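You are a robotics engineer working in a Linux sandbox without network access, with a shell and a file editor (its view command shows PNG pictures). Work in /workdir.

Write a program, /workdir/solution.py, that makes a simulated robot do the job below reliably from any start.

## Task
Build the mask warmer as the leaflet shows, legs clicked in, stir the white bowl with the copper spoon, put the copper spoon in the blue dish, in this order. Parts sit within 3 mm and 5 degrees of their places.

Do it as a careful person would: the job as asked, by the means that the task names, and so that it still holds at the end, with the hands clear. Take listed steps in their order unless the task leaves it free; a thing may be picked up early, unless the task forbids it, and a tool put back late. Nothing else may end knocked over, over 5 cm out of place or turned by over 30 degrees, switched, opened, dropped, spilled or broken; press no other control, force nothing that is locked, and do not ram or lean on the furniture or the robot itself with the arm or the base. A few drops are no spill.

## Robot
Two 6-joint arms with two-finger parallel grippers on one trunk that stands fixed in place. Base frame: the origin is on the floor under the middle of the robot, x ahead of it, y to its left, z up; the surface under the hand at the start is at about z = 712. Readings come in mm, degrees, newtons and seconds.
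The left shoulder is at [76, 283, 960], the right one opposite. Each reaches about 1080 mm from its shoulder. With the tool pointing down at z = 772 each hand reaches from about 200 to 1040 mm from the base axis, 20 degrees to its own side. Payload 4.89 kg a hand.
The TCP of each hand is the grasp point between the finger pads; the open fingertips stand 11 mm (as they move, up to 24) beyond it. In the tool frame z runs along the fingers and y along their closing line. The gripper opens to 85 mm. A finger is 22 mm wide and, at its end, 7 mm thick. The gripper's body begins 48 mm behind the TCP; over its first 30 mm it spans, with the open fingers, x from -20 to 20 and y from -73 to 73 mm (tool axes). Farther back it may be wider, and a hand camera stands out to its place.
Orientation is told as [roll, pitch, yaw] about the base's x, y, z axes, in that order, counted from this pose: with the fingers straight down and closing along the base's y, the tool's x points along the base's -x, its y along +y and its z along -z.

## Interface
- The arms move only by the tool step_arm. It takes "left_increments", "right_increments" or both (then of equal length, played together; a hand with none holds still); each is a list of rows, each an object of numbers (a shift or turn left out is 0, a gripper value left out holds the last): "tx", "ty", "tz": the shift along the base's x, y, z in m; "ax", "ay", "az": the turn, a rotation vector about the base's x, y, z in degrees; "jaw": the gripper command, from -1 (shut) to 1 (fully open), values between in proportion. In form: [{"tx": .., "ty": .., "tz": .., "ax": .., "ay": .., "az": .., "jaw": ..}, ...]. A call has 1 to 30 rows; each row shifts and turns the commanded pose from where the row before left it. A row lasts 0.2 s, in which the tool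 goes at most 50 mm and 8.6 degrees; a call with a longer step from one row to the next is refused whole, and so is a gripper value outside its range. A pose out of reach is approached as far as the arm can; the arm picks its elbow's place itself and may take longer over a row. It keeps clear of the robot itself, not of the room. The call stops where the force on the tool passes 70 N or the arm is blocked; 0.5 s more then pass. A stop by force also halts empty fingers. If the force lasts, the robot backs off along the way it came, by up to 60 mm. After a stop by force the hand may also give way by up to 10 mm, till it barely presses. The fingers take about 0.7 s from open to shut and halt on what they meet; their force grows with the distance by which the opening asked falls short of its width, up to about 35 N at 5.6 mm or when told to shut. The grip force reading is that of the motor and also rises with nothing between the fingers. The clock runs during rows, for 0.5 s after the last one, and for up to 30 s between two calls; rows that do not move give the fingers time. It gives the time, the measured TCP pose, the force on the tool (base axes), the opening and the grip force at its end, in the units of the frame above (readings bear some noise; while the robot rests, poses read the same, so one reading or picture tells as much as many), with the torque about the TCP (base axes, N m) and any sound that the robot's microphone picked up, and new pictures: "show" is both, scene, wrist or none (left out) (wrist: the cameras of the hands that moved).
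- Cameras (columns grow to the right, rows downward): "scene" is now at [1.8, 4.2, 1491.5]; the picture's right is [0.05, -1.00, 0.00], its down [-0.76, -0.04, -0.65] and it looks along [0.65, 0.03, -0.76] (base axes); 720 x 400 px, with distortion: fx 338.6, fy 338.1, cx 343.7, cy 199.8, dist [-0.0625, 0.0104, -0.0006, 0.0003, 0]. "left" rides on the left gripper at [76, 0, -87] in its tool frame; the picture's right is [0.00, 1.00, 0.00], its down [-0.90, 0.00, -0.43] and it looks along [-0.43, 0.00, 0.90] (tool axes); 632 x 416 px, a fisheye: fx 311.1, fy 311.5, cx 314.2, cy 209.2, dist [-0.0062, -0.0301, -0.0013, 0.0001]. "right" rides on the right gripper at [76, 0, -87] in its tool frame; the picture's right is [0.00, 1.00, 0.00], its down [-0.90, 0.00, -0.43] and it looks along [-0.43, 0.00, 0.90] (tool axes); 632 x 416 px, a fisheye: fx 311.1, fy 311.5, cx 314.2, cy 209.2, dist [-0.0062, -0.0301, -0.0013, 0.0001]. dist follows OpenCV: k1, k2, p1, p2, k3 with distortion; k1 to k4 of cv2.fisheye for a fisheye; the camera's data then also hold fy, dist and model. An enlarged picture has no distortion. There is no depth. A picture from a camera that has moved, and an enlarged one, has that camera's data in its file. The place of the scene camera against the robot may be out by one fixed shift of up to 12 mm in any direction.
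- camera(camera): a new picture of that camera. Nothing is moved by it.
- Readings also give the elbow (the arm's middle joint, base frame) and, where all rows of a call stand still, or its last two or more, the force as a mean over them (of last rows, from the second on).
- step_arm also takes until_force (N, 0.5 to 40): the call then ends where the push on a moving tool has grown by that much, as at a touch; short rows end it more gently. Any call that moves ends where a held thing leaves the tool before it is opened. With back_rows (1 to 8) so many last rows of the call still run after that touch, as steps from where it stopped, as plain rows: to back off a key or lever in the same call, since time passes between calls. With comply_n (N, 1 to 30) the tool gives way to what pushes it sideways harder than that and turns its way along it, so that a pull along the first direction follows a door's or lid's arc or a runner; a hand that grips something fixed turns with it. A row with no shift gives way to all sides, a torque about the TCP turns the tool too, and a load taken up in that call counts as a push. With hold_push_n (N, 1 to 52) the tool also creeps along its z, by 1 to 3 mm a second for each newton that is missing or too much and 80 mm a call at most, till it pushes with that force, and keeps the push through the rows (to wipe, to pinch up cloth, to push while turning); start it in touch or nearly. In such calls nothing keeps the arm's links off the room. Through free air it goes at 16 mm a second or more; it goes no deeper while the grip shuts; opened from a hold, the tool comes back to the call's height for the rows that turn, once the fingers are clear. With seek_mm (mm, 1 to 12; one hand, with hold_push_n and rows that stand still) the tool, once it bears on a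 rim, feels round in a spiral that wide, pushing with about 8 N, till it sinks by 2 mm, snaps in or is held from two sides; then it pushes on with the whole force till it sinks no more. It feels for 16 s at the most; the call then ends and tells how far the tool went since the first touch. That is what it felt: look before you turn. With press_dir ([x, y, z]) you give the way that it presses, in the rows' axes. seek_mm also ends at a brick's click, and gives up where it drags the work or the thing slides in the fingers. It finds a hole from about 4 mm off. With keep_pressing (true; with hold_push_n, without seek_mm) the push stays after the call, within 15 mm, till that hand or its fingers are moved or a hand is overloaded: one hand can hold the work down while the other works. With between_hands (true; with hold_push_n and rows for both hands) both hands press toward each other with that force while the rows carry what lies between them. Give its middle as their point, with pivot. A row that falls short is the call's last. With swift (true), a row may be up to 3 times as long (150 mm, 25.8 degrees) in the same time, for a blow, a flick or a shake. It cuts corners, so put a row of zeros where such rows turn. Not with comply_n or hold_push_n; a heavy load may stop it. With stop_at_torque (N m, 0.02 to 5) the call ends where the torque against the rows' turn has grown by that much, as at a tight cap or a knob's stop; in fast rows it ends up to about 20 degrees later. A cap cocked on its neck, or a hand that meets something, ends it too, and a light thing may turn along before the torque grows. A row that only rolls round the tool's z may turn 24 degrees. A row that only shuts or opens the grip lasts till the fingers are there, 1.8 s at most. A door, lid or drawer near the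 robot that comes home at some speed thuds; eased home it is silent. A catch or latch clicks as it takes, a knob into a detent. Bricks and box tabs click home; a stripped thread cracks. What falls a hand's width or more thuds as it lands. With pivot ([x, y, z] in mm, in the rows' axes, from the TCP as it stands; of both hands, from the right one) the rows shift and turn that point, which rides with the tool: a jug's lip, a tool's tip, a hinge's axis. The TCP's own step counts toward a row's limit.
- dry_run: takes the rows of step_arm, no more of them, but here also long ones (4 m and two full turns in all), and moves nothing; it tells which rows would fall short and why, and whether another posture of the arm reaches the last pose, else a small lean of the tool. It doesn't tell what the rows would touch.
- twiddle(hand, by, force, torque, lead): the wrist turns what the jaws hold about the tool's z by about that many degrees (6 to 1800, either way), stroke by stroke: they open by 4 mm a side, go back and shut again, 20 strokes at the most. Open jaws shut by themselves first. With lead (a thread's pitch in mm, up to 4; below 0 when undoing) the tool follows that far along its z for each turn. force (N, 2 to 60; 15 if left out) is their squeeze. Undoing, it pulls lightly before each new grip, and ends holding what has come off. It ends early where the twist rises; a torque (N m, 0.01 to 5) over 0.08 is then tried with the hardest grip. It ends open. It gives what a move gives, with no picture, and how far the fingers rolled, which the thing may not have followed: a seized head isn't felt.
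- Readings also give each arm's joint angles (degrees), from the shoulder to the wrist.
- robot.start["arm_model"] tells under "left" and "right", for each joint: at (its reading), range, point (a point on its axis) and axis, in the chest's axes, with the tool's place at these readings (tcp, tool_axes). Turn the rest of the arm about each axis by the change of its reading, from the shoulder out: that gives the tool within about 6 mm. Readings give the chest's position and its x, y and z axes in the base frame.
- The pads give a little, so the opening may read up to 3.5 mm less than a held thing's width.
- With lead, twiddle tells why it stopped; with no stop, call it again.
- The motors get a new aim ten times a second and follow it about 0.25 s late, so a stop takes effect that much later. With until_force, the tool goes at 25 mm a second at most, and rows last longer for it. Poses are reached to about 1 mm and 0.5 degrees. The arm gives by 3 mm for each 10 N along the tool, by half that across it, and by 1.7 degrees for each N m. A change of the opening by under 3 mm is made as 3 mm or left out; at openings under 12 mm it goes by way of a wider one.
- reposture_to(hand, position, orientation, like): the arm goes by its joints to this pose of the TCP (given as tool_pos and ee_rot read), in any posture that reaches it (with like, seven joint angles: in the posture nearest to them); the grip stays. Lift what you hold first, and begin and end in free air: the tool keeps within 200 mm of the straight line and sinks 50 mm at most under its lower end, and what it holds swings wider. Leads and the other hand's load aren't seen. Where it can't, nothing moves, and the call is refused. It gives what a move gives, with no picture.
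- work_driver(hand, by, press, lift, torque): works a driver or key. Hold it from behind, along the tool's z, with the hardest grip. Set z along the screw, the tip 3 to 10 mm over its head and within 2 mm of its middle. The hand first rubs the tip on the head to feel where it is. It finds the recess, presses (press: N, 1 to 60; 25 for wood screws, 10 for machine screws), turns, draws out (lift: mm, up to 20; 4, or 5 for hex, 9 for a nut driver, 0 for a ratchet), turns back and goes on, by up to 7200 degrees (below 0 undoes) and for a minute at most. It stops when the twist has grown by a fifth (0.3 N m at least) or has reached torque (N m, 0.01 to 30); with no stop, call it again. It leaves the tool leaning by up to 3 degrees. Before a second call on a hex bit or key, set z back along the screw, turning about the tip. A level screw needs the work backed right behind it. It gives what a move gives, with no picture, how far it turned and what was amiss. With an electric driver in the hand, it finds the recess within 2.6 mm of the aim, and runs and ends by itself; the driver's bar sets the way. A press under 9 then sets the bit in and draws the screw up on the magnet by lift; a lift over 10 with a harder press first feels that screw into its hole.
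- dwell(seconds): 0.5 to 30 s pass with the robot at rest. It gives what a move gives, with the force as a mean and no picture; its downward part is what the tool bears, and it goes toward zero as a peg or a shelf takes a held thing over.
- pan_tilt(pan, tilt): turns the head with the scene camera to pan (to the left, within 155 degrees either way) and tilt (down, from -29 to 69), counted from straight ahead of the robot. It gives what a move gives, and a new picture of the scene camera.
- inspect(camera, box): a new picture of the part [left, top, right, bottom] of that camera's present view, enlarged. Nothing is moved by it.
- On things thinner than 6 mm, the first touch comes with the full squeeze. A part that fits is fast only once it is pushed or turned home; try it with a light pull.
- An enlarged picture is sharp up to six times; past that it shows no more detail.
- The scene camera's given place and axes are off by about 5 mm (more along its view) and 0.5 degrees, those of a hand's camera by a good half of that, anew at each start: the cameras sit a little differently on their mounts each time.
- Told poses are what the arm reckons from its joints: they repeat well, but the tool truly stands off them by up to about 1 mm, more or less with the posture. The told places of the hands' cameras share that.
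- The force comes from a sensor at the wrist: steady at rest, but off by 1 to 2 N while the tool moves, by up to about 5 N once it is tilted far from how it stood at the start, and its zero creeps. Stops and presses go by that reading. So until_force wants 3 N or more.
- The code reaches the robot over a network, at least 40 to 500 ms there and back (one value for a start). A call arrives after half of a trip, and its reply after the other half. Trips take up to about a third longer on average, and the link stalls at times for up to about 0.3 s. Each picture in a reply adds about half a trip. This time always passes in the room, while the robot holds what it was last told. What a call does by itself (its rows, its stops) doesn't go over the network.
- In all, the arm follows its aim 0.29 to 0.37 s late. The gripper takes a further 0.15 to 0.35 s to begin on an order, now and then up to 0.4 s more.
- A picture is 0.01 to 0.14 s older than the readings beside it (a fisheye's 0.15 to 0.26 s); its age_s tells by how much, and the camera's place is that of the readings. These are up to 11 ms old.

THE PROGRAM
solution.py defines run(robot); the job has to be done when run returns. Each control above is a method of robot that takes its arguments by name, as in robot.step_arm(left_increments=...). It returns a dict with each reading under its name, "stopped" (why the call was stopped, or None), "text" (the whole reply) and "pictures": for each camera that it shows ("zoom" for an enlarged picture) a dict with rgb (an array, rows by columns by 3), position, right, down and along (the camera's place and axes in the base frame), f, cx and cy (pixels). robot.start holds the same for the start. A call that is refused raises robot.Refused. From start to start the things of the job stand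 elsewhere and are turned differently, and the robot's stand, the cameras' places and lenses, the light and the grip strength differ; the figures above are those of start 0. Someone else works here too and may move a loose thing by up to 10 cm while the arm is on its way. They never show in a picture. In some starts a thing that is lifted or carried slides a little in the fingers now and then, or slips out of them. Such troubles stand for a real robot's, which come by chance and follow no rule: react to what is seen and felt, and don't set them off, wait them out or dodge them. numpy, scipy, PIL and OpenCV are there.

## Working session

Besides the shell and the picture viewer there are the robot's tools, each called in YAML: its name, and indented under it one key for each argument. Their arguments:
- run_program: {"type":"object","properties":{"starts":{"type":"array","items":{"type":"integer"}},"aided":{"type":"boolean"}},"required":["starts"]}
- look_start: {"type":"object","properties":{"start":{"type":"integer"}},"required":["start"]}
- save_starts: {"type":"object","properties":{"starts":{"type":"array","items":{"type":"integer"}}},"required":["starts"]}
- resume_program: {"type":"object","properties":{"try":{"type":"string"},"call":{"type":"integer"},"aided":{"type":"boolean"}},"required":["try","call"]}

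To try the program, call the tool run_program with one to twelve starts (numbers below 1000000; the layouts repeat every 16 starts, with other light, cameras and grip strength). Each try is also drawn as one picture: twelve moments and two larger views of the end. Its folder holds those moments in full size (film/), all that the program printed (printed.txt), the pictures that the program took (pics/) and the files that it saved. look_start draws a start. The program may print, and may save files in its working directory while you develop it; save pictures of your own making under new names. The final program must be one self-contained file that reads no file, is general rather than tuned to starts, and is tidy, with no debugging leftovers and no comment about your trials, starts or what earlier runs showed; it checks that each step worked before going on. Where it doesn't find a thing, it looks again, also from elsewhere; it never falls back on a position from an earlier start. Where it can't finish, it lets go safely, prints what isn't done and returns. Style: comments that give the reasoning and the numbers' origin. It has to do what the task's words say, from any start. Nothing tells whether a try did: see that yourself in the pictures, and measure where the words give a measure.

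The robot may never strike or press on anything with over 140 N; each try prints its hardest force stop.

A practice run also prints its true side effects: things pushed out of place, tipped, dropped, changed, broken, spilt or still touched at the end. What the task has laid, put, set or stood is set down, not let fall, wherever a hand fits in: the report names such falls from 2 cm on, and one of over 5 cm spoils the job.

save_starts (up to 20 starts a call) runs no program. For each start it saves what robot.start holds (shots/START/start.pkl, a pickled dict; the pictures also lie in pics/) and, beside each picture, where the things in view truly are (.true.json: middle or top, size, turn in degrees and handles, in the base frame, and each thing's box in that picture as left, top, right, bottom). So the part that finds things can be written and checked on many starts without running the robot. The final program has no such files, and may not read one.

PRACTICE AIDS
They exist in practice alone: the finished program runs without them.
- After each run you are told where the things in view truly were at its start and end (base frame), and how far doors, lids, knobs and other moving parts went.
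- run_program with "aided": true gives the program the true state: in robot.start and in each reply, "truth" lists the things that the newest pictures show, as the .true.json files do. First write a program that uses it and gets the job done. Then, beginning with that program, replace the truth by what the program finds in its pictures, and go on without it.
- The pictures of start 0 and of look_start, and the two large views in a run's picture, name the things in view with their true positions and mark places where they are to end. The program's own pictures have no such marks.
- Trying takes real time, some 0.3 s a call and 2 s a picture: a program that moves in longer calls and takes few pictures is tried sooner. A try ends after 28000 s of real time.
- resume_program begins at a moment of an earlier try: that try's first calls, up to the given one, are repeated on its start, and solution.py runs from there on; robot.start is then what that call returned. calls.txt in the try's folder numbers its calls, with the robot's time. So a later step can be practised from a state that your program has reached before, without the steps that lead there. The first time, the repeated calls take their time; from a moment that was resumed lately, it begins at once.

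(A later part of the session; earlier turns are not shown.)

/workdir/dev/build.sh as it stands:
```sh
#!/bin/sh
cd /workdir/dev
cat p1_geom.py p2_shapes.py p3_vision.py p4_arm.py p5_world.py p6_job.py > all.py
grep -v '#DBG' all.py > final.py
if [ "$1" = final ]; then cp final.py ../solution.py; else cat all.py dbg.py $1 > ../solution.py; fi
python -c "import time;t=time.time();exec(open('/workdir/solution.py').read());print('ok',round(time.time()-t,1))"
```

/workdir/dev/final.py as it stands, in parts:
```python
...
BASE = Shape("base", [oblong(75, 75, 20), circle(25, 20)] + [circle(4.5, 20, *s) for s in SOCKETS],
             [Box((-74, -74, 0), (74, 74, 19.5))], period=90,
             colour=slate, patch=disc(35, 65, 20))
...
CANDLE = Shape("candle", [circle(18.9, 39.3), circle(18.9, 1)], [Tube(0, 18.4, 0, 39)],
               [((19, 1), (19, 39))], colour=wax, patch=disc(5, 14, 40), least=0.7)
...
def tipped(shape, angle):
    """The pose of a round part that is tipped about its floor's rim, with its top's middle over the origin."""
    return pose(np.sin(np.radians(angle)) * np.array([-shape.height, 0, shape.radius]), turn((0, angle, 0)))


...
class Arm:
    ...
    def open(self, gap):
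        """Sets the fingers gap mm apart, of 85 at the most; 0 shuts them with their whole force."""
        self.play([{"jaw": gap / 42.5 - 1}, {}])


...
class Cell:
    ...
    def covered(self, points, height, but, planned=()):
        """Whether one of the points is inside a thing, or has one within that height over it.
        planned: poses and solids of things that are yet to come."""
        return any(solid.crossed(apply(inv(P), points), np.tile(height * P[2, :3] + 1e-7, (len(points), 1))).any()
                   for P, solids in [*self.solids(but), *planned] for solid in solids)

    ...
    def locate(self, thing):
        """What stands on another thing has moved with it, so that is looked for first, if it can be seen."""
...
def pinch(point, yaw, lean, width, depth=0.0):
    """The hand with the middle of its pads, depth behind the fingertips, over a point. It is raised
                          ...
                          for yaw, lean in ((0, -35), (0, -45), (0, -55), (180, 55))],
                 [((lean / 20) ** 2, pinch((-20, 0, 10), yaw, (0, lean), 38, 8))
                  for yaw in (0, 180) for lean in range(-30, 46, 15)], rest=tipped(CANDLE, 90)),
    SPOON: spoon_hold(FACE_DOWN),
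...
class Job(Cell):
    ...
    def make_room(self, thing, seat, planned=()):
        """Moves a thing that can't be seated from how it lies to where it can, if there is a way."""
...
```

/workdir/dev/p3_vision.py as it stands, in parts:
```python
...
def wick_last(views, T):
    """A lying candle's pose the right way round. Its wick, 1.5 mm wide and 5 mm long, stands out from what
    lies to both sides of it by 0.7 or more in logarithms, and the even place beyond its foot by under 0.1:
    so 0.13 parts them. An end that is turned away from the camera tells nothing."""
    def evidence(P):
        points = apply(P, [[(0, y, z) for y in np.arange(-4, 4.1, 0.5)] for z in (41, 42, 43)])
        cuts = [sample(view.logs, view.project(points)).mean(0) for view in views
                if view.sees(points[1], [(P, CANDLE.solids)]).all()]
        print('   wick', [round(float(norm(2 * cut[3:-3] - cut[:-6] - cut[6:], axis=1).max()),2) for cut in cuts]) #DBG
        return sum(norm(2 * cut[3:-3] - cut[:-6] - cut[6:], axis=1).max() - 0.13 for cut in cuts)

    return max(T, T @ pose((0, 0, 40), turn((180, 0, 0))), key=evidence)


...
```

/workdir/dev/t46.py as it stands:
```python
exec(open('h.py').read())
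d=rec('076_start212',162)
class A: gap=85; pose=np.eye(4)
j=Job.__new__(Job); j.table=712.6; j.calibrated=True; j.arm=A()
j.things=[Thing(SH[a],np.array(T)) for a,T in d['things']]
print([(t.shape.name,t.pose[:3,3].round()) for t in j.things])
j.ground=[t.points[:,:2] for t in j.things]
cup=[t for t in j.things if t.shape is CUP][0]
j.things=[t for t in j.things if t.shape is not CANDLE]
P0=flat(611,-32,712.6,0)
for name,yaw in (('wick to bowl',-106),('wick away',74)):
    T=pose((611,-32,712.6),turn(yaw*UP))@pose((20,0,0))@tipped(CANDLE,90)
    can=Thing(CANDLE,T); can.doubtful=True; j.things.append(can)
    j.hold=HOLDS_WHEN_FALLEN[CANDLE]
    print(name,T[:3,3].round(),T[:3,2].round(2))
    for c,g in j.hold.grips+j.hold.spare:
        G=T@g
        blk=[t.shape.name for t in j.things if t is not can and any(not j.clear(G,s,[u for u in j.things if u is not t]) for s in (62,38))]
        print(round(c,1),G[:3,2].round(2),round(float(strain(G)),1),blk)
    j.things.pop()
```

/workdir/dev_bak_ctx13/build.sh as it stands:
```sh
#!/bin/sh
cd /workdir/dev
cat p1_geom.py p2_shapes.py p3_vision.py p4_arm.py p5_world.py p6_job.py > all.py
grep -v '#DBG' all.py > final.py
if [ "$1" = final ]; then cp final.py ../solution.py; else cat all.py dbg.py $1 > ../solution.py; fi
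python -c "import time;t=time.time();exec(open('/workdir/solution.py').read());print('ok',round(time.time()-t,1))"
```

```bash
cd /workdir; grep -l "make_room" runs/0[4-7]*/log.txt | while read f; do echo $f $(grep -h "make_room" $f | awk '{print $NF}' | sort | uniq -c | tr '\n' ' '); done; grep -n "def make_room" -B1 -A42 dev/p6_job.py
```

```text
runs/040_start37/log.txt 2 spoon
runs/046_start37/log.txt 7 spoon
runs/046_start45/log.txt 3 spoon
runs/046_start55/log.txt 8 spoon
runs/047_start37/log.txt 1 spoon
runs/047_start45/log.txt 1 spoon
runs/047_start55/log.txt 1 spoon
runs/048_start61/log.txt 1 spoon
runs/048_start62/log.txt 1 spoon
runs/052_start66/log.txt 1 spoon
runs/052_start69/log.txt 1 spoon
runs/052_start71/log.txt 1 spoon
runs/052_start77/log.txt 1 spoon
runs/053_start78/log.txt 1 spoon
runs/053_start82/log.txt 1 spoon
runs/053_start84/log.txt 1 spoon
runs/053_start85/log.txt 1 spoon
runs/053_start87/log.txt 1 spoon
runs/054_start93/log.txt 1 spoon
runs/054_start98/log.txt 1 spoon
runs/055_start101/log.txt 1 spoon
runs/055_start103/log.txt 1 spoon
runs/055_start109/log.txt 1 spoon
runs/055_start98/log.txt 1 spoon
runs/056_start110/log.txt 1 spoon
runs/056_start114/log.txt 1 spoon
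runs/056_start119/log.txt 1 spoon
runs/057_start114/log.txt 1 spoon
runs/057_start117/log.txt 1 spoon
runs/057_start125/log.txt 1 spoon
runs/057_start126/log.txt 1 spoon
runs/057_start130/log.txt 1 spoon
runs/058_start133/log.txt 1 spoon
runs/058_start135/log.txt 1 spoon
runs/059_start141/log.txt 1 spoon
runs/059_start142/log.txt 1 spoon
runs/059_start146/log.txt 4 leg 1 spoon
runs/059_start149/log.txt 1 spoon
runs/059_start151/log.txt 1 spoon
runs/061_start141/log.txt 1 spoon
runs/061_start142/log.txt 1 spoon
runs/061_start146/log.txt 1 spoon
runs/061_start157/log.txt 1 spoon
runs/061_start158/log.txt 1 spoon
runs/062_start161/log.txt 1 spoon
runs/062_start162/log.txt 1 spoon
runs/062_start165/log.txt 1 spoon
runs/062_start167/log.txt 1 spoon
runs/063_start173/log.txt 1 spoon
runs/063_start174/log.txt 1 spoon
runs/063_start177/log.txt 1 leg
runs/063_start178/log.txt 1 spoon
runs/063_start181/log.txt 1 spoon
runs/063_start183/log.txt 1 spoon
runs/067_start185/log.txt 5 spoon
runs/067_start189/log.txt 1 spoon
runs/067_start194/log.txt 1 spoon
runs/067_start195/log.txt 1 leg
runs/074_start212/log.txt 2 candle
runs/075_start212/log.txt 2 candle
runs/076_start212/log.txt 6 candle
161-
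162:    def make_room(self, thing, seat, planned=()):
163-        """Moves a thing that can't be seated from how it lies to where it can, if there is a way."""
164-        places = [(cost, T) for T in itertools.islice(self.vacancies(thing), 80)
165-                  for cost, _, _ in itertools.islice(self.plans(thing, T, self.hold.grips, seat, planned), 1)]
166-        aside = Seat(None, [T for _, T in sorted(places, key=lambda place: place[0])[:25]])
167-        for _, grip, place in self.plans(thing, thing.pose, self.hold.grips + self.hold.spare, aside):
168-            self.pick(thing, grip)
169-            return self.lay_down(place, None)
170-
171-    def size_up(self, thing):
172-        """Finds a thing and chooses the hold for the way it lies."""
173-        self.locate(thing)
174-        self.hold = (HOLDS if tilt(thing.pose) < 50 else HOLDS_WHEN_FALLEN).get(thing.shape, HOLDS[thing.shape])
175-
176-    def take(self, thing, seat):
177-        """Finds a thing and picks it up with a grip that will do for its seat."""
178-        if thing.doubtful and thing.shape not in BROAD:
179-            self.locate(seat.support)
180-        for _ in range(2):
181-            self.size_up(thing)
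182-            for _, grip, _ in self.plans(thing, thing.pose, self.hold.grips, seat):
183-                return self.pick(thing, grip)
184-            self.make_room(thing, seat)
185-        raise Trouble(f"there is no room to take the {thing.shape.name}")
186-
187-    def make_way(self, spoon, base, rest):
188-        """A spoon that lies where the finished warmer would keep the hand from it is moved beforehand."""
189-        if self.load:
190-            self.lay_down(*self.origin)
191-        warmer = [(base.pose, WARMER)]
192-        self.size_up(spoon)
193-        if not any(self.plans(spoon, spoon.pose, self.hold.grips, rest, warmer)):
194-            for thing in self.things:
195-                if thing is not spoon and not thing.support:
196-                    self.locate(thing)
197-            self.make_room(spoon, rest, warmer)
198-
199-    def pick(self, thing, grip):
200-        """Takes a thing. It may be moved at any time, so it is measured again from just above, and once
201-        more before the fingers shut. The forces that end the way down lie over the sensor's 2 N of error."""
202-        arm, hold = self.arm, self.hold
203-        arm.open(hold.gap)
204-        lift = thing.top + 15 - apply(thing.pose @ grip, hand_points(hold.gap))[:, 2].min()
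```

```bash
cd /workdir/dev; python - <<'E'
s=open('p6_job.py').read()
old='''        """Moves a thing that can't be seated from how it lies to where it can, if there is a way."""
        places'''
new='''        """Moves a thing that can't be seated from how it lies to where it can, if there is a way. What else
        stands on the table is measured first; only the base has been seen lately, and it may be covered."""
        for other in self.things:
            if not (other is thing or other.shape is BASE or other.support or other.doubtful):
                self.locate(other)
        places'''
assert old in s; s=s.replace(old,new)
old='''            for thing in self.things:
                if thing is not spoon and not thing.support:
                    self.locate(thing)
            self.make_room(spoon, rest, warmer)'''
new='''            self.make_room(spoon, rest, warmer)'''
assert old in s; s=s.replace(old,new)
old='''                 [((lean / 20) ** 2, pinch((-20, 0, 10), yaw, (0, lean), 38, 8))
                  for yaw in (0, 180) for lean in range(-30, 46, 15)], rest=tipped(CANDLE, 90)),'''
new='''                 [(x * x / 50 + (lean / 20) ** 2, pinch((x - 20, 0, 10), yaw, (0, lean), 38, 8))
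                  for x in (-9, 0, 9) for yaw in (0, 180) for lean in range(-30, 46, 15)], rest=tipped(CANDLE, 90)),'''
assert old in s; s=s.replace(old,new)
open('p6_job.py','w').write(s)
E
sed -i 's/^cup=\[t for/[t for t in j.things if t.shape is BOWL][0].put(flat(621,-111,712.6),None)\ncup=[t for/' t46.py; python t46.py | awk '/wick/||/\[\]/'; ./build.sh stage2.py; awk 'length>120' final.py
```

```text
wick to bowl [616. -13. 732.] [-0.28 -0.96  0.  ]
3.9 [-0.14 -0.48 -0.87] 1.6 []
2.2 [-0.07 -0.25 -0.97] 1.4 []
1.6 [ 0.  0. -1.] 1.2 []
1.6 [ 0.  0. -1.] 2.1 []
2.2 [-0.07 -0.25 -0.97] 1.9 []
3.9 [-0.14 -0.48 -0.87] 1.7 []
6.7 [-0.19 -0.68 -0.71] 1.5 []
wick away [606. -51. 732.] [0.28 0.96 0.  ]
1.0 [-0.23 -0.79 -0.57] 1.2 []
0.0 [-0.19 -0.68 -0.71] 1.4 []
1.0 [-0.16 -0.55 -0.82] 1.6 []
1.0 [-0.16 -0.55 -0.82] 1.7 []
1.6 [ 0.  0. -1.] 2.1 []
2.2 [-0.07 -0.25 -0.97] 1.9 []
3.9 [-0.14 -0.48 -0.87] 1.7 []
6.7 [-0.19 -0.68 -0.71] 1.5 []
3.9 [-0.14 -0.48 -0.87] 1.6 []
2.2 [-0.07 -0.25 -0.97] 1.4 []
1.6 [ 0.  0. -1.] 1.2 []
ok 0.3
```

resume_program:
  try: "069_start212"
  call: 38

```text
start 212: the program ran to its end; ended at 968 s after 354 calls; force stops 0; side effects: none; picture: runs/077_start212/film.png
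truly, at the start (base frame, mm): red candle cup middle [501.0, -40.0, 727.0], turned -76.0 degrees; beeswax candle middle [463.0, 25.0, 732.0], turned 66.0 degrees; warming plate middle [920.0, 146.0, 721.0], turned -4.0 degrees; white bowl middle [621.0, -111.0, 744.0], turned 25.0 degrees; brass leg middle [885.0, 370.0, 765.0], turned -57.0 degrees; brass leg middle [843.0, 343.0, 765.0], turned -57.0 degrees; brass leg middle [801.0, 316.0, 765.0], turned -57.0 degrees; brass leg middle [759.0, 289.0, 765.0], turned -57.0 degrees; copper spoon middle [611.0, 160.0, 720.0], turned -120.0 degrees; blue dish top [490.0, -185.0, 715.0], turned -42.0 degrees; blue dish middle [490.0, -185.0, 719.0], turned -42.0 degrees; wrapped shea bar middle [411.0, -298.0, 722.0], turned -127.0 degrees; flat oil bottle middle [477.0, -354.0, 721.0], turned -55.0 degrees; honey tin middle [347.0, -241.0, 722.0], turned -135.0 degrees; leg block middle [822.0, 329.0, 722.0], turned -147.0 degrees
truly, at the end (base frame, mm): red candle cup middle [733.0, 30.0, 734.0], turned 5.0 degrees; beeswax candle middle [733.0, 29.0, 743.0], turned 142.0 degrees; warming plate middle [920.0, 146.0, 721.0], turned -4.0 degrees; white bowl middle [623.0, -113.0, 744.0], turned 22.0 degrees; brass leg middle [885.0, 370.0, 765.0], turned -57.0 degrees; brass leg middle [843.0, 343.0, 765.0], turned -57.0 degrees; brass leg middle [801.0, 316.0, 765.0], turned -57.0 degrees; brass leg middle [759.0, 289.0, 765.0], turned -57.0 degrees; copper spoon middle [611.0, 161.0, 720.0], turned -120.0 degrees; blue dish top [490.0, -185.0, 715.0], turned -42.0 degrees; pink gift box left side middle [303.0, -569.0, 713.0], turned to 0.0 degrees (shut 90.0, open 0.0); second window handle middle [767.0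, -617.0, 1077.0], turned to 0.0 degrees (shut 0.0, open 90.0); pink gift box left back ear middle [235.0, -636.0, 713.0], turned to 0.0 degrees (shut 90.0, open 0.0)
truly, parts that move: pink gift box left side turns from 90 (shut) to 0 (open) degrees: 0 at the start, 0 to 0 on the way, 0 at the end; second window handle turns from 0 (shut) to 90 (open) degrees: 0 at the start, 0 to 0 on the way, 0 at the end; pink gift box left back ear turns from 90 (shut) to 0 (open) degrees: 0 at the start, 0 to 0 on the way, 0 at the end; pink gift box inner wall turns from 90 (shut) to 0 (open) degrees: 0 at the start, 0 to 0 on the way, 0 at the end
cpu 203 ['[311s c89] stopped in row 8 (left hand): the held thing left the tool; the ', '[523s c165] the candle did not go into its place', '[635s c220] the candle is not between the fingers'] | end
```

```bash
cd /workdir/runs/077_start212; grep -v "borne_out\|ranked" log.txt | cut -c1-170 | sed -n 1,200p | grep -v "spot\|confirm" | head -120
```

```text
[144s c16] seek ('cup', '(646.8,3.0,728.7 y-135.3 t42.0)')
[144s c16] pick ('cup', '(646.8,3.0,728.7 y-135.3 t42.0)', array([-37., 577., -74.]), [[0.15, 0.09, -0.98], [-1.99, -1.15, 38.79]], 'camx', np.float64(-0.9))
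[164s c21] creep (False, array([ 0.1, -0.4,  0.5]), [-0.1, -0.7, -1.2], '')
[164s c22] #27 pick cup ok (645.7,2.2,728.7 y-135.1 t42.0) d=[-0.1  0.2  0. ] r=[-0.   0.   0.2] ag=0.64/200 col=0.63
[166s c23]     [627.7, -14.9, 759.2] w 47.1 g 24.9 F [-0.2, -0.8, -1.0] []
[169s c25] #28 check_load cup ok (647.2,2.5,757.8 y-135.0 t44.2) d=[ 1.3  0.4 -0.8] r=[ 1.5 -1.8  0.1] ag=0.97/177 col=0.63
   in hand cup [ 1.3  0.4 -0.8] [-1.2  2.   0. ] w 47.1 slide 1.7
[169s c25] bring [-20. 614.   5.]
[178s c28] #30 check_load cup ok (732.0,31.4,748.5 y-44.9 t0.6) d=[-0.1  0.1  0.5] r=[0.3 0.1 0. ] ag=0.95/174 col=0.63
   in hand cup [-0.1  0.1  0.5] [-0.3  0.2  0. ] w 47.1 slide 0.5
[181s c29] line_up [ 0.1 -0.2 17.4]
[184s c30] creep (True, array([0.5, 0.3, 3.9]), [0.0, -0.5, -0.3], '(733.6,30.5,720.5 y-44.9 t0.1)')
[191s c35] #31 check_seated cup ok (733.1,30.5,720.5 y-45.0 t0.7) d=[0.1 0.1 0.9] r=[ 0.2 -0.6 -0. ] ag=1.00/154 col=0.41
[198s c38] pick ('candle', '(463.5,24.6,712.6 y-0.0 t0.0)', array([-31., 451.,   1.]), [[0.0, 0.0, -1.0], [0.0, 0.0, 51.15]], 'camx', np.float64(-0.9))
[208s c43] creep (False, array([ 0.5,  0.2, -0.3]), [-0.9, -0.6, 0.1], '')
[208s c44] #34 pick candle ok (464.3,24.2,712.6 y1.0 t0.0) d=[0.1 0.1 0. ] r=[0. 0. 1.] ag=0.93/122 col=0.90
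[209s c45]     [464.7, 24.3, 763.6] w 37.6 g 24.6 F [-0.8, -0.4, 0.0] []
[212s c47] #35 check_load candle ok (464.6,24.6,743.0 y0.0 t0.4) d=[-0.1 -0.1  0.8] r=[-0.2 -0.4  0. ] ag=0.94/98 col=0.52
   in hand candle [-0.1 -0.1  0.8] [-0.  -0.4 -0. ] w 37.6 slide 0.9
DROPPED 5
   wick [0.05, 0.03]
   wick [1.21]
[253s c65] seek ('candle', '(618.0,-0.1,731.5 y58.6 t90.0)')
[253s c65] make_room candle
[286s c80] pick ('candle', '(618.0,-0.1,731.5 y58.6 t90.0)', array([ -22.,  583., -100.]), [[0.26, 0.0, -0.97], [-23.79, 0.0, 34.73]], 'camx', np.float64(-1.0))
[306s c86] creep (False, array([-0.8, -0.2, -0.4]), [-0.9, -0.2, 0.3], '')
[306s c87] #58 pick candle ok (615.6,-2.2,731.5 y58.2 t90.0) d=[-1.3 -1.2  0. ] r=[-0.   0.  -0.4] ag=0.73/98 col=0.90
[309s c88]     [607.9, -14.5, 747.1] w 37.6 g 25.1 F [-0.7, -0.3, 0.1] []
[311s c89]     [608.2, -14.5, 775.9] w 0.0 g 20.1 F [-1.1, 0.2, -0.5] ['stopped in row 8 (left hand): the held thing left the tool; the commanded pose is now the measured
[311s c89] TROUBLE stopped in row 8 (left hand): the held thing left the tool; the commanded pose is now the measured one
Trouble (set the candle in the cup): stopped in row 8 (left hand): the held thing left the tool; the commanded pose is now the measured one
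[311s c89] ease_off ([608.2, -14.5, 775.9], [-1.1, 0.2, -0.5])
[312s c90]     [608.2, -14.5, 775.9] w 0.0 g 20.1 F [-0.8, 0.1, -0.3] []
   wick [1.54]
   wick [0.04, 0.05]
[357s c107] seek ('candle', '(621.5,-10.8,731.5 y-121.5 t90.0)')
[357s c107] make_room candle
[394s c122] pick ('candle', '(621.5,-10.8,731.5 y-121.5 t90.0)', array([ -22.,  592., -100.]), [[0.26, 0.0, -0.97], [-32.79, 0.0, 34.73]], 'camx', np.float64(-1.0))
[419s c128] creep (False, array([ 0.3, -1.1,  0.2]), [-0.8, -0.1, 0.2], '')
[419s c129] #91 pick candle ok (619.3,-12.7,731.5 y-121.3 t90.0) d=[-0.4 -0.7  0. ] r=[-0.   0.   0.2] ag=0.70/92 col=0.32
[421s c130]     [616.6, -18.7, 747.6] w 37.2 g 24.4 F [-0.9, 0.0, 0.4] []
[424s c132] #92 check_load candle ok (621.2,-12.3,761.7 y141.6 t90.3) d=[0.7 0.8 0.6] r=[ 1.2  1.5 -0.3] ag=0.98/48 col=0.50
   in hand candle [0.7 0.8 0.6] [ 2.   0.2 -0.3] w 37.2 slide 1.2
[424s c132] lay_down (469.3,44.8,731.5 y-30.0 t90.0)
[437s c134] creep (True, array([ 0.8, -0.3, 15.5]), [-0.4, -0.6, -0.6], '(470.1,44.5,732.1 y152.7 t90.3)')
   wick [0.04, 0.02]
   wick [0.28]
[473s c146] seek ('candle', '(465.7,39.3,731.5 y150.2 t90.0)')
[473s c146] pick ('candle', '(465.7,39.3,731.5 y150.2 t90.0)', array([-29., 693.,  -0.]), [[-0.71, 0.0, -0.71], [13.0, 0.0, 27.85]], 'camx', np.float64(-0.7))
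[492s c151] creep (False, array([ 0.3, -0.5,  0.2]), [-1.8, 0.1, 2.7], '')
[492s c152] #118 pick candle ok (465.4,39.5,731.5 y150.3 t90.0) d=[-0.5  0.3  0. ] r=[-0.  -0.   0.1] ag=0.85/123 col=0.90
[495s c153]     [511.7, 12.7, 740.6] w 37.6 g 24.0 F [-1.8, 0.0, 2.6] []
[498s c155] #119 check_load candle ok (465.4,39.4,762.0 y-20.9 t88.6) d=[ 0.1 -0.2  0.1] r=[-0.5 -1.3 -0.3] ag=0.95/105 col=0.77
   in hand candle [ 0.1 -0.2  0.1] [-0.4 -1.4  0.1] w 37.6 slide 1.2
[498s c155] bring [-22. 528.   5.]
[505s c158] #121 check_load candle ok (731.0,31.5,765.8 y-15.2 t2.3) d=[-1.   0.8  1.5] r=[0.8 1.8 0.2] ag=0.93/103 col=0.26
   in hand candle [-1.   0.8  1.5] [-0.4  2.   0.1] w 37.6 slide 1.5
[509s c160] line_up [ 0.1 -0.4 31. ]
[510s c161] creep (True, array([ 0.4, -0.3, 31. ]), [0.4, -1.3, -2.9], '(734.3,29.6,751.6 y-14.8 t0.4)')
[510s c162] #122 check_load candle ok (735.3,29.3,751.4 y-14.7 t2.1) d=[ 1.  -0.3 -0.2] r=[-0.4 -1.8  0.1] ag=0.87/103 col=0.00
   in hand candle [ 1.  -0.3 -0.2] [-0.1 -1.8  0. ] w 37.6 slide 0.3
[514s c163]     [725.0, 31.9, 801.9] w 37.6 g 23.8 F [-1.7, 0.1, 7.5] []
[515s c164] ease_off ([725.3, 31.8, 802.2], [0.1, -1.2, 1.0])
[523s c165]     [723.0, 28.5, 795.5] w 37.2 g 24.3 F [1.2, -0.8, -2.9] ['the left tool went since the first touch: [-2.2, -3.5, -6.6]', 'stopped in row 6 (left hand): it 
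[523s c165] ease_off ([723.0, 28.5, 795.5], [1.2, -0.8, -2.9])
[523s c165] TROUBLE the candle did not go into its place
Trouble (set the candle in the cup): the candle did not go into its place
[523s c165] ease_off ([723.0, 28.5, 795.5], [1.2, -0.8, -2.9])
[524s c166]     [723.1, 28.5, 795.7] w 37.2 g 24.5 F [0.6, -0.9, -3.0] []
[526s c167] bring [-21. 529.   5.]
[527s c170] #124 check_load candle ok (737.2,28.9,764.6 y-15.0 t4.8) d=[ 3.2 -1.4  0. ] r=[-1.8 -4.7 -0.3] ag=0.93/103 col=0.00
   in hand candle [ 3.2 -1.4  0. ] [ 0.6 -5.  -0.1] w 37.2 slide 0.3
[532s c173] #126 check_load candle ok (732.2,30.4,765.5 y-15.0 t2.3) d=[-1.5  0.4  0.6] r=[0.6 2.2 0. ] ag=0.88/103 col=0.00
   in hand candle [-1.5  0.4  0.6] [-0.   2.3  0. ] w 37.2 slide 0.5
[535s c174] line_up [ 0.  -0.4 30.9]
[539s c175] creep (True, array([0.3, 0.3, 5.5]), [1.2, -1.2, -1.8], '(733.7,29.7,726.1 y-15.1 t0.1)')
[548s c180] #127 check_seated candle ok (734.4,29.4,725.7 y-15.0 t0.1) d=[ 1.1 -0.3  2.1] r=[-0.  -0.1  0. ] ag=0.98/90 col=0.00
[555s c187] pick ('candle', '(735.0,29.4,723.6 y-15.0 t0.0)', array([-20., 671.,   5.]), [[0.0, 0.0, -1.0], [0.0, 0.0, 51.15]], 'camx', np.float64(-1.0))
[565s c192] creep (False, array([ 0.4, -0.2,  0.2]), [-0.6, 0.1, 0.1], '')
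[565s c193] #132 pick candle ok (735.5,28.9,723.6 y-14.4 t0.0) d=[ 0.2 -0.2  0. ] r=[0.  0.  0.5] ag=0.73/88 col=0.06
[567s c194]     [735.7, 28.8, 775.3] w 37.6 g 24.7 F [-0.4, 0.1, -0.1] []
[570s c196] #133 check_load candle ok (735.2,29.2,755.4 y-15.0 t0.2) d=[-0.6  0.3  1.9] r=[ 0.2 -0.2 -0. ] ag=0.98/95 col=1.00
   in hand candle [-0.6  0.3  1.9] [-0.3 -0.1  0. ] w 37.6 slide 2.1
DROPPED 12
   wick [1.15, 1.2]
   wick []
[615s c214] seek ('candle', '(658.1,103.9,734.3 y55.0 t89.5)')
[615s c214] pick ('candle', '(658.1,103.9,734.3 y55.0 t89.5)', array([ -7., 396., -33.]), [[-0.57, -0.0, -0.82], [11.2, 0.0, 29.27]], 'camx', np.float64(0.8))
[635s c219] creep (False, array([ 1.1, -0.4,  0.1]), [0.4, -1.1, -1.8], '')
[635s c220] #157 pick candle NO (656.5,106.1,734.3 y55.5 t89.5) d=[0.2 0.6 0. ] r=[-0.   0.   0.5] ag=0.48/112 col=0.00
[635s c220] TROUBLE the candle is not between the fingers
Trouble (set the candle in the cup): the candle is not between the fingers
[635s c220] ease_off ([621.0, 140.1, 745.2], [0.4, -1.1, -1.8])
   wick [1.07, 1.19]
   wick []
[673s c236] seek ('candle', '(658.7,102.9,731.5 y135.9 t90.0)')
[673s c236] pick ('candle', '(658.7,102.9,731.5 y135.9 t90.0)', array([ -6., 399., -33.]), [[-0.57, -0.0, -0.82], [11.2, 0.0, 29.27]], 'camx', np.float64(0.8))
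[692s c241] creep (False, array([-0.5, -0. , -0.5]), [0.0, -1.0, -2.7], '')
[692s c242] #176 pick candle ok (658.6,103.4,733.1 y135.8 t90.0) d=[ 0.1 -0.4  0. ] r=[-0. -0. -0.] ag=0.92/116 col=0.04
[693s c243]     [621.8, 139.0, 743.1] w 37.6 g 25.1 F [-0.1, -1.0, -2.4] []
[696s c245] #177 check_load candle ok (658.9,103.5,763.3 y40.0 t90.0) d=[-0.1  0.   0.1] r=[-0. -0.  0.] ag=0.92/85 col=0.00
   in hand candle [-0.1  0.   0.1] [-0. -0.  0.] w 37.6 slide 0.1
[696s c245] bring [ -6. 708.  52.]
[706s c249] #179 check_load candle ok (732.8,29.0,765.9 y-119.8 t0.4) d=[-0.8 -0.5  1.3] r=[-0.2  0.2 -0. ] ag=0.97/97 col=1.00
   in hand candle [-0.8 -0.5  1.3] [-0.   0.3 -0. ] w 37.6 slide 1.5
[710s c251] line_up [ 0.1 -0.4 31.3]
[714s c252] creep (True, array([-0.1, -0.1,  3.8]), [-1.3, -0.4, 0.8], '(732.9,30.4,724.4 y-119.8 t0.1)')
[725s c257] #180 check_seated candle ok (733.2,29.0,725.4 y-120.0 t0.3) d=[ 0.2 -2.   1.8] r=[-0.  -0.3  0. ] ag=0.98/89 col=0.00
[732s c264] pick ('candle', '(733.3,29.0,723.6 y-120.0 t0.0)', array([-20., 669.,   5.]), [[0.0, 0.0, -1.0], [0.0, 0.0, 51.15]], 'camx', np.float64(0.3))
[743s c269] creep (False, array([ 0.1,  0.7, -0.9]), [-0.4, -0.6, -0.3], '')
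[743s c270] #185 pick candle ok (733.9,28.8,723.6 y-119.8 t0.0) d=[ 0.1 -0.2  0. ] r=[0.  0.  0.2] ag=0.74/87 col=0.00
[745s c271]     [733.9, 29.7, 774.1] w 37.2 g 24.7 F [-0.4, -0.7, -0.3] []
[748s c273] #186 check_load candle ok (732.9,29.6,754.8 y-120.0 t0.1) d=[-0.6  0.1  1.5] r=[-0.1 -0.1  0. ] ag=0.95/93 col=0.68
   in hand candle [-0.6  0.1  1.5] [ 0.  -0.1  0. ] w 37.2 slide 1.7
DROPPED 4
   wick [0.08, 0.04]
   wick []
[791s c291] seek ('candle', '(798.0,-34.7,734.9 y116.5 t91.3)')
[791s c291] make_room candle
[828s c306] pick ('candle', '(798.0,-34.7,734.9 y116.5 t91.3)', array([-22., 718., -23.]), [[0.26, 0.0, -0.97], [-23.79, 0.0, 34.73]], 'camx', np.float64(-1.0))
```

View /workdir/runs/077_start212/film.png

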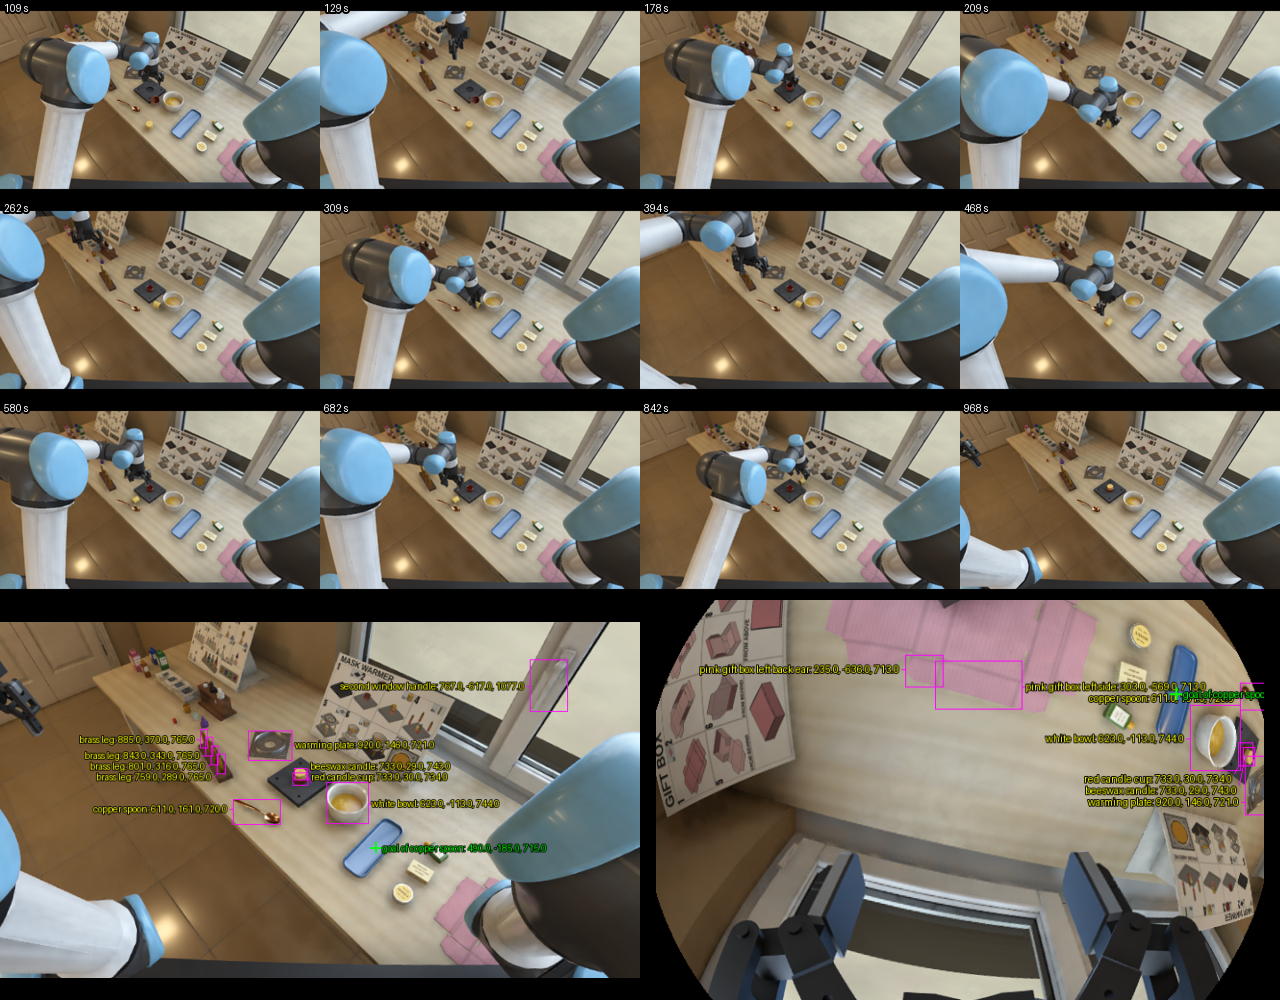

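```bash
cd /workdir/dev; python - <<'E'
s=open('p3_vision.py').read()
old="lies to both sides of it by 0.7 or more in logarithms, and the even place beyond its foot by under 0.1:"
new="lies to both sides of it by over 0.2 in logarithms, and the even place beyond its foot by under 0.1:"
assert old in s
open('p3_vision.py','w').write(s.replace(old,new))
E
./build.sh final; cd ..; awk 'length>120' solution.py; grep -n -i "dbg\|debug\|print(\|open(\|start [0-9]\|trial\|run 0" solution.py | grep -v "arm.open\|def open"; python -m pyflakes solution.py 2>&1 | head; wc solution.py; cp solution.py final_ctx13.py; rm -rf dev_bak_ctx13; mkdir dev_bak_ctx13; cp dev/p[1-6]_*.py dev_bak_ctx13/; diff final_ctx12.py solution.py | wc -l
```

```text
ok 0.5
1619:                print(f"Trouble ({task}): {trouble}")
1660:        print("Not done: the whole job.")
1666:    print("Not done: " + "; ".join(task for task, _ in steps) + "." if steps else "The job is done.")
python3.13: No module named pyflakes
 1666 11628 85429 solution.py
93
```

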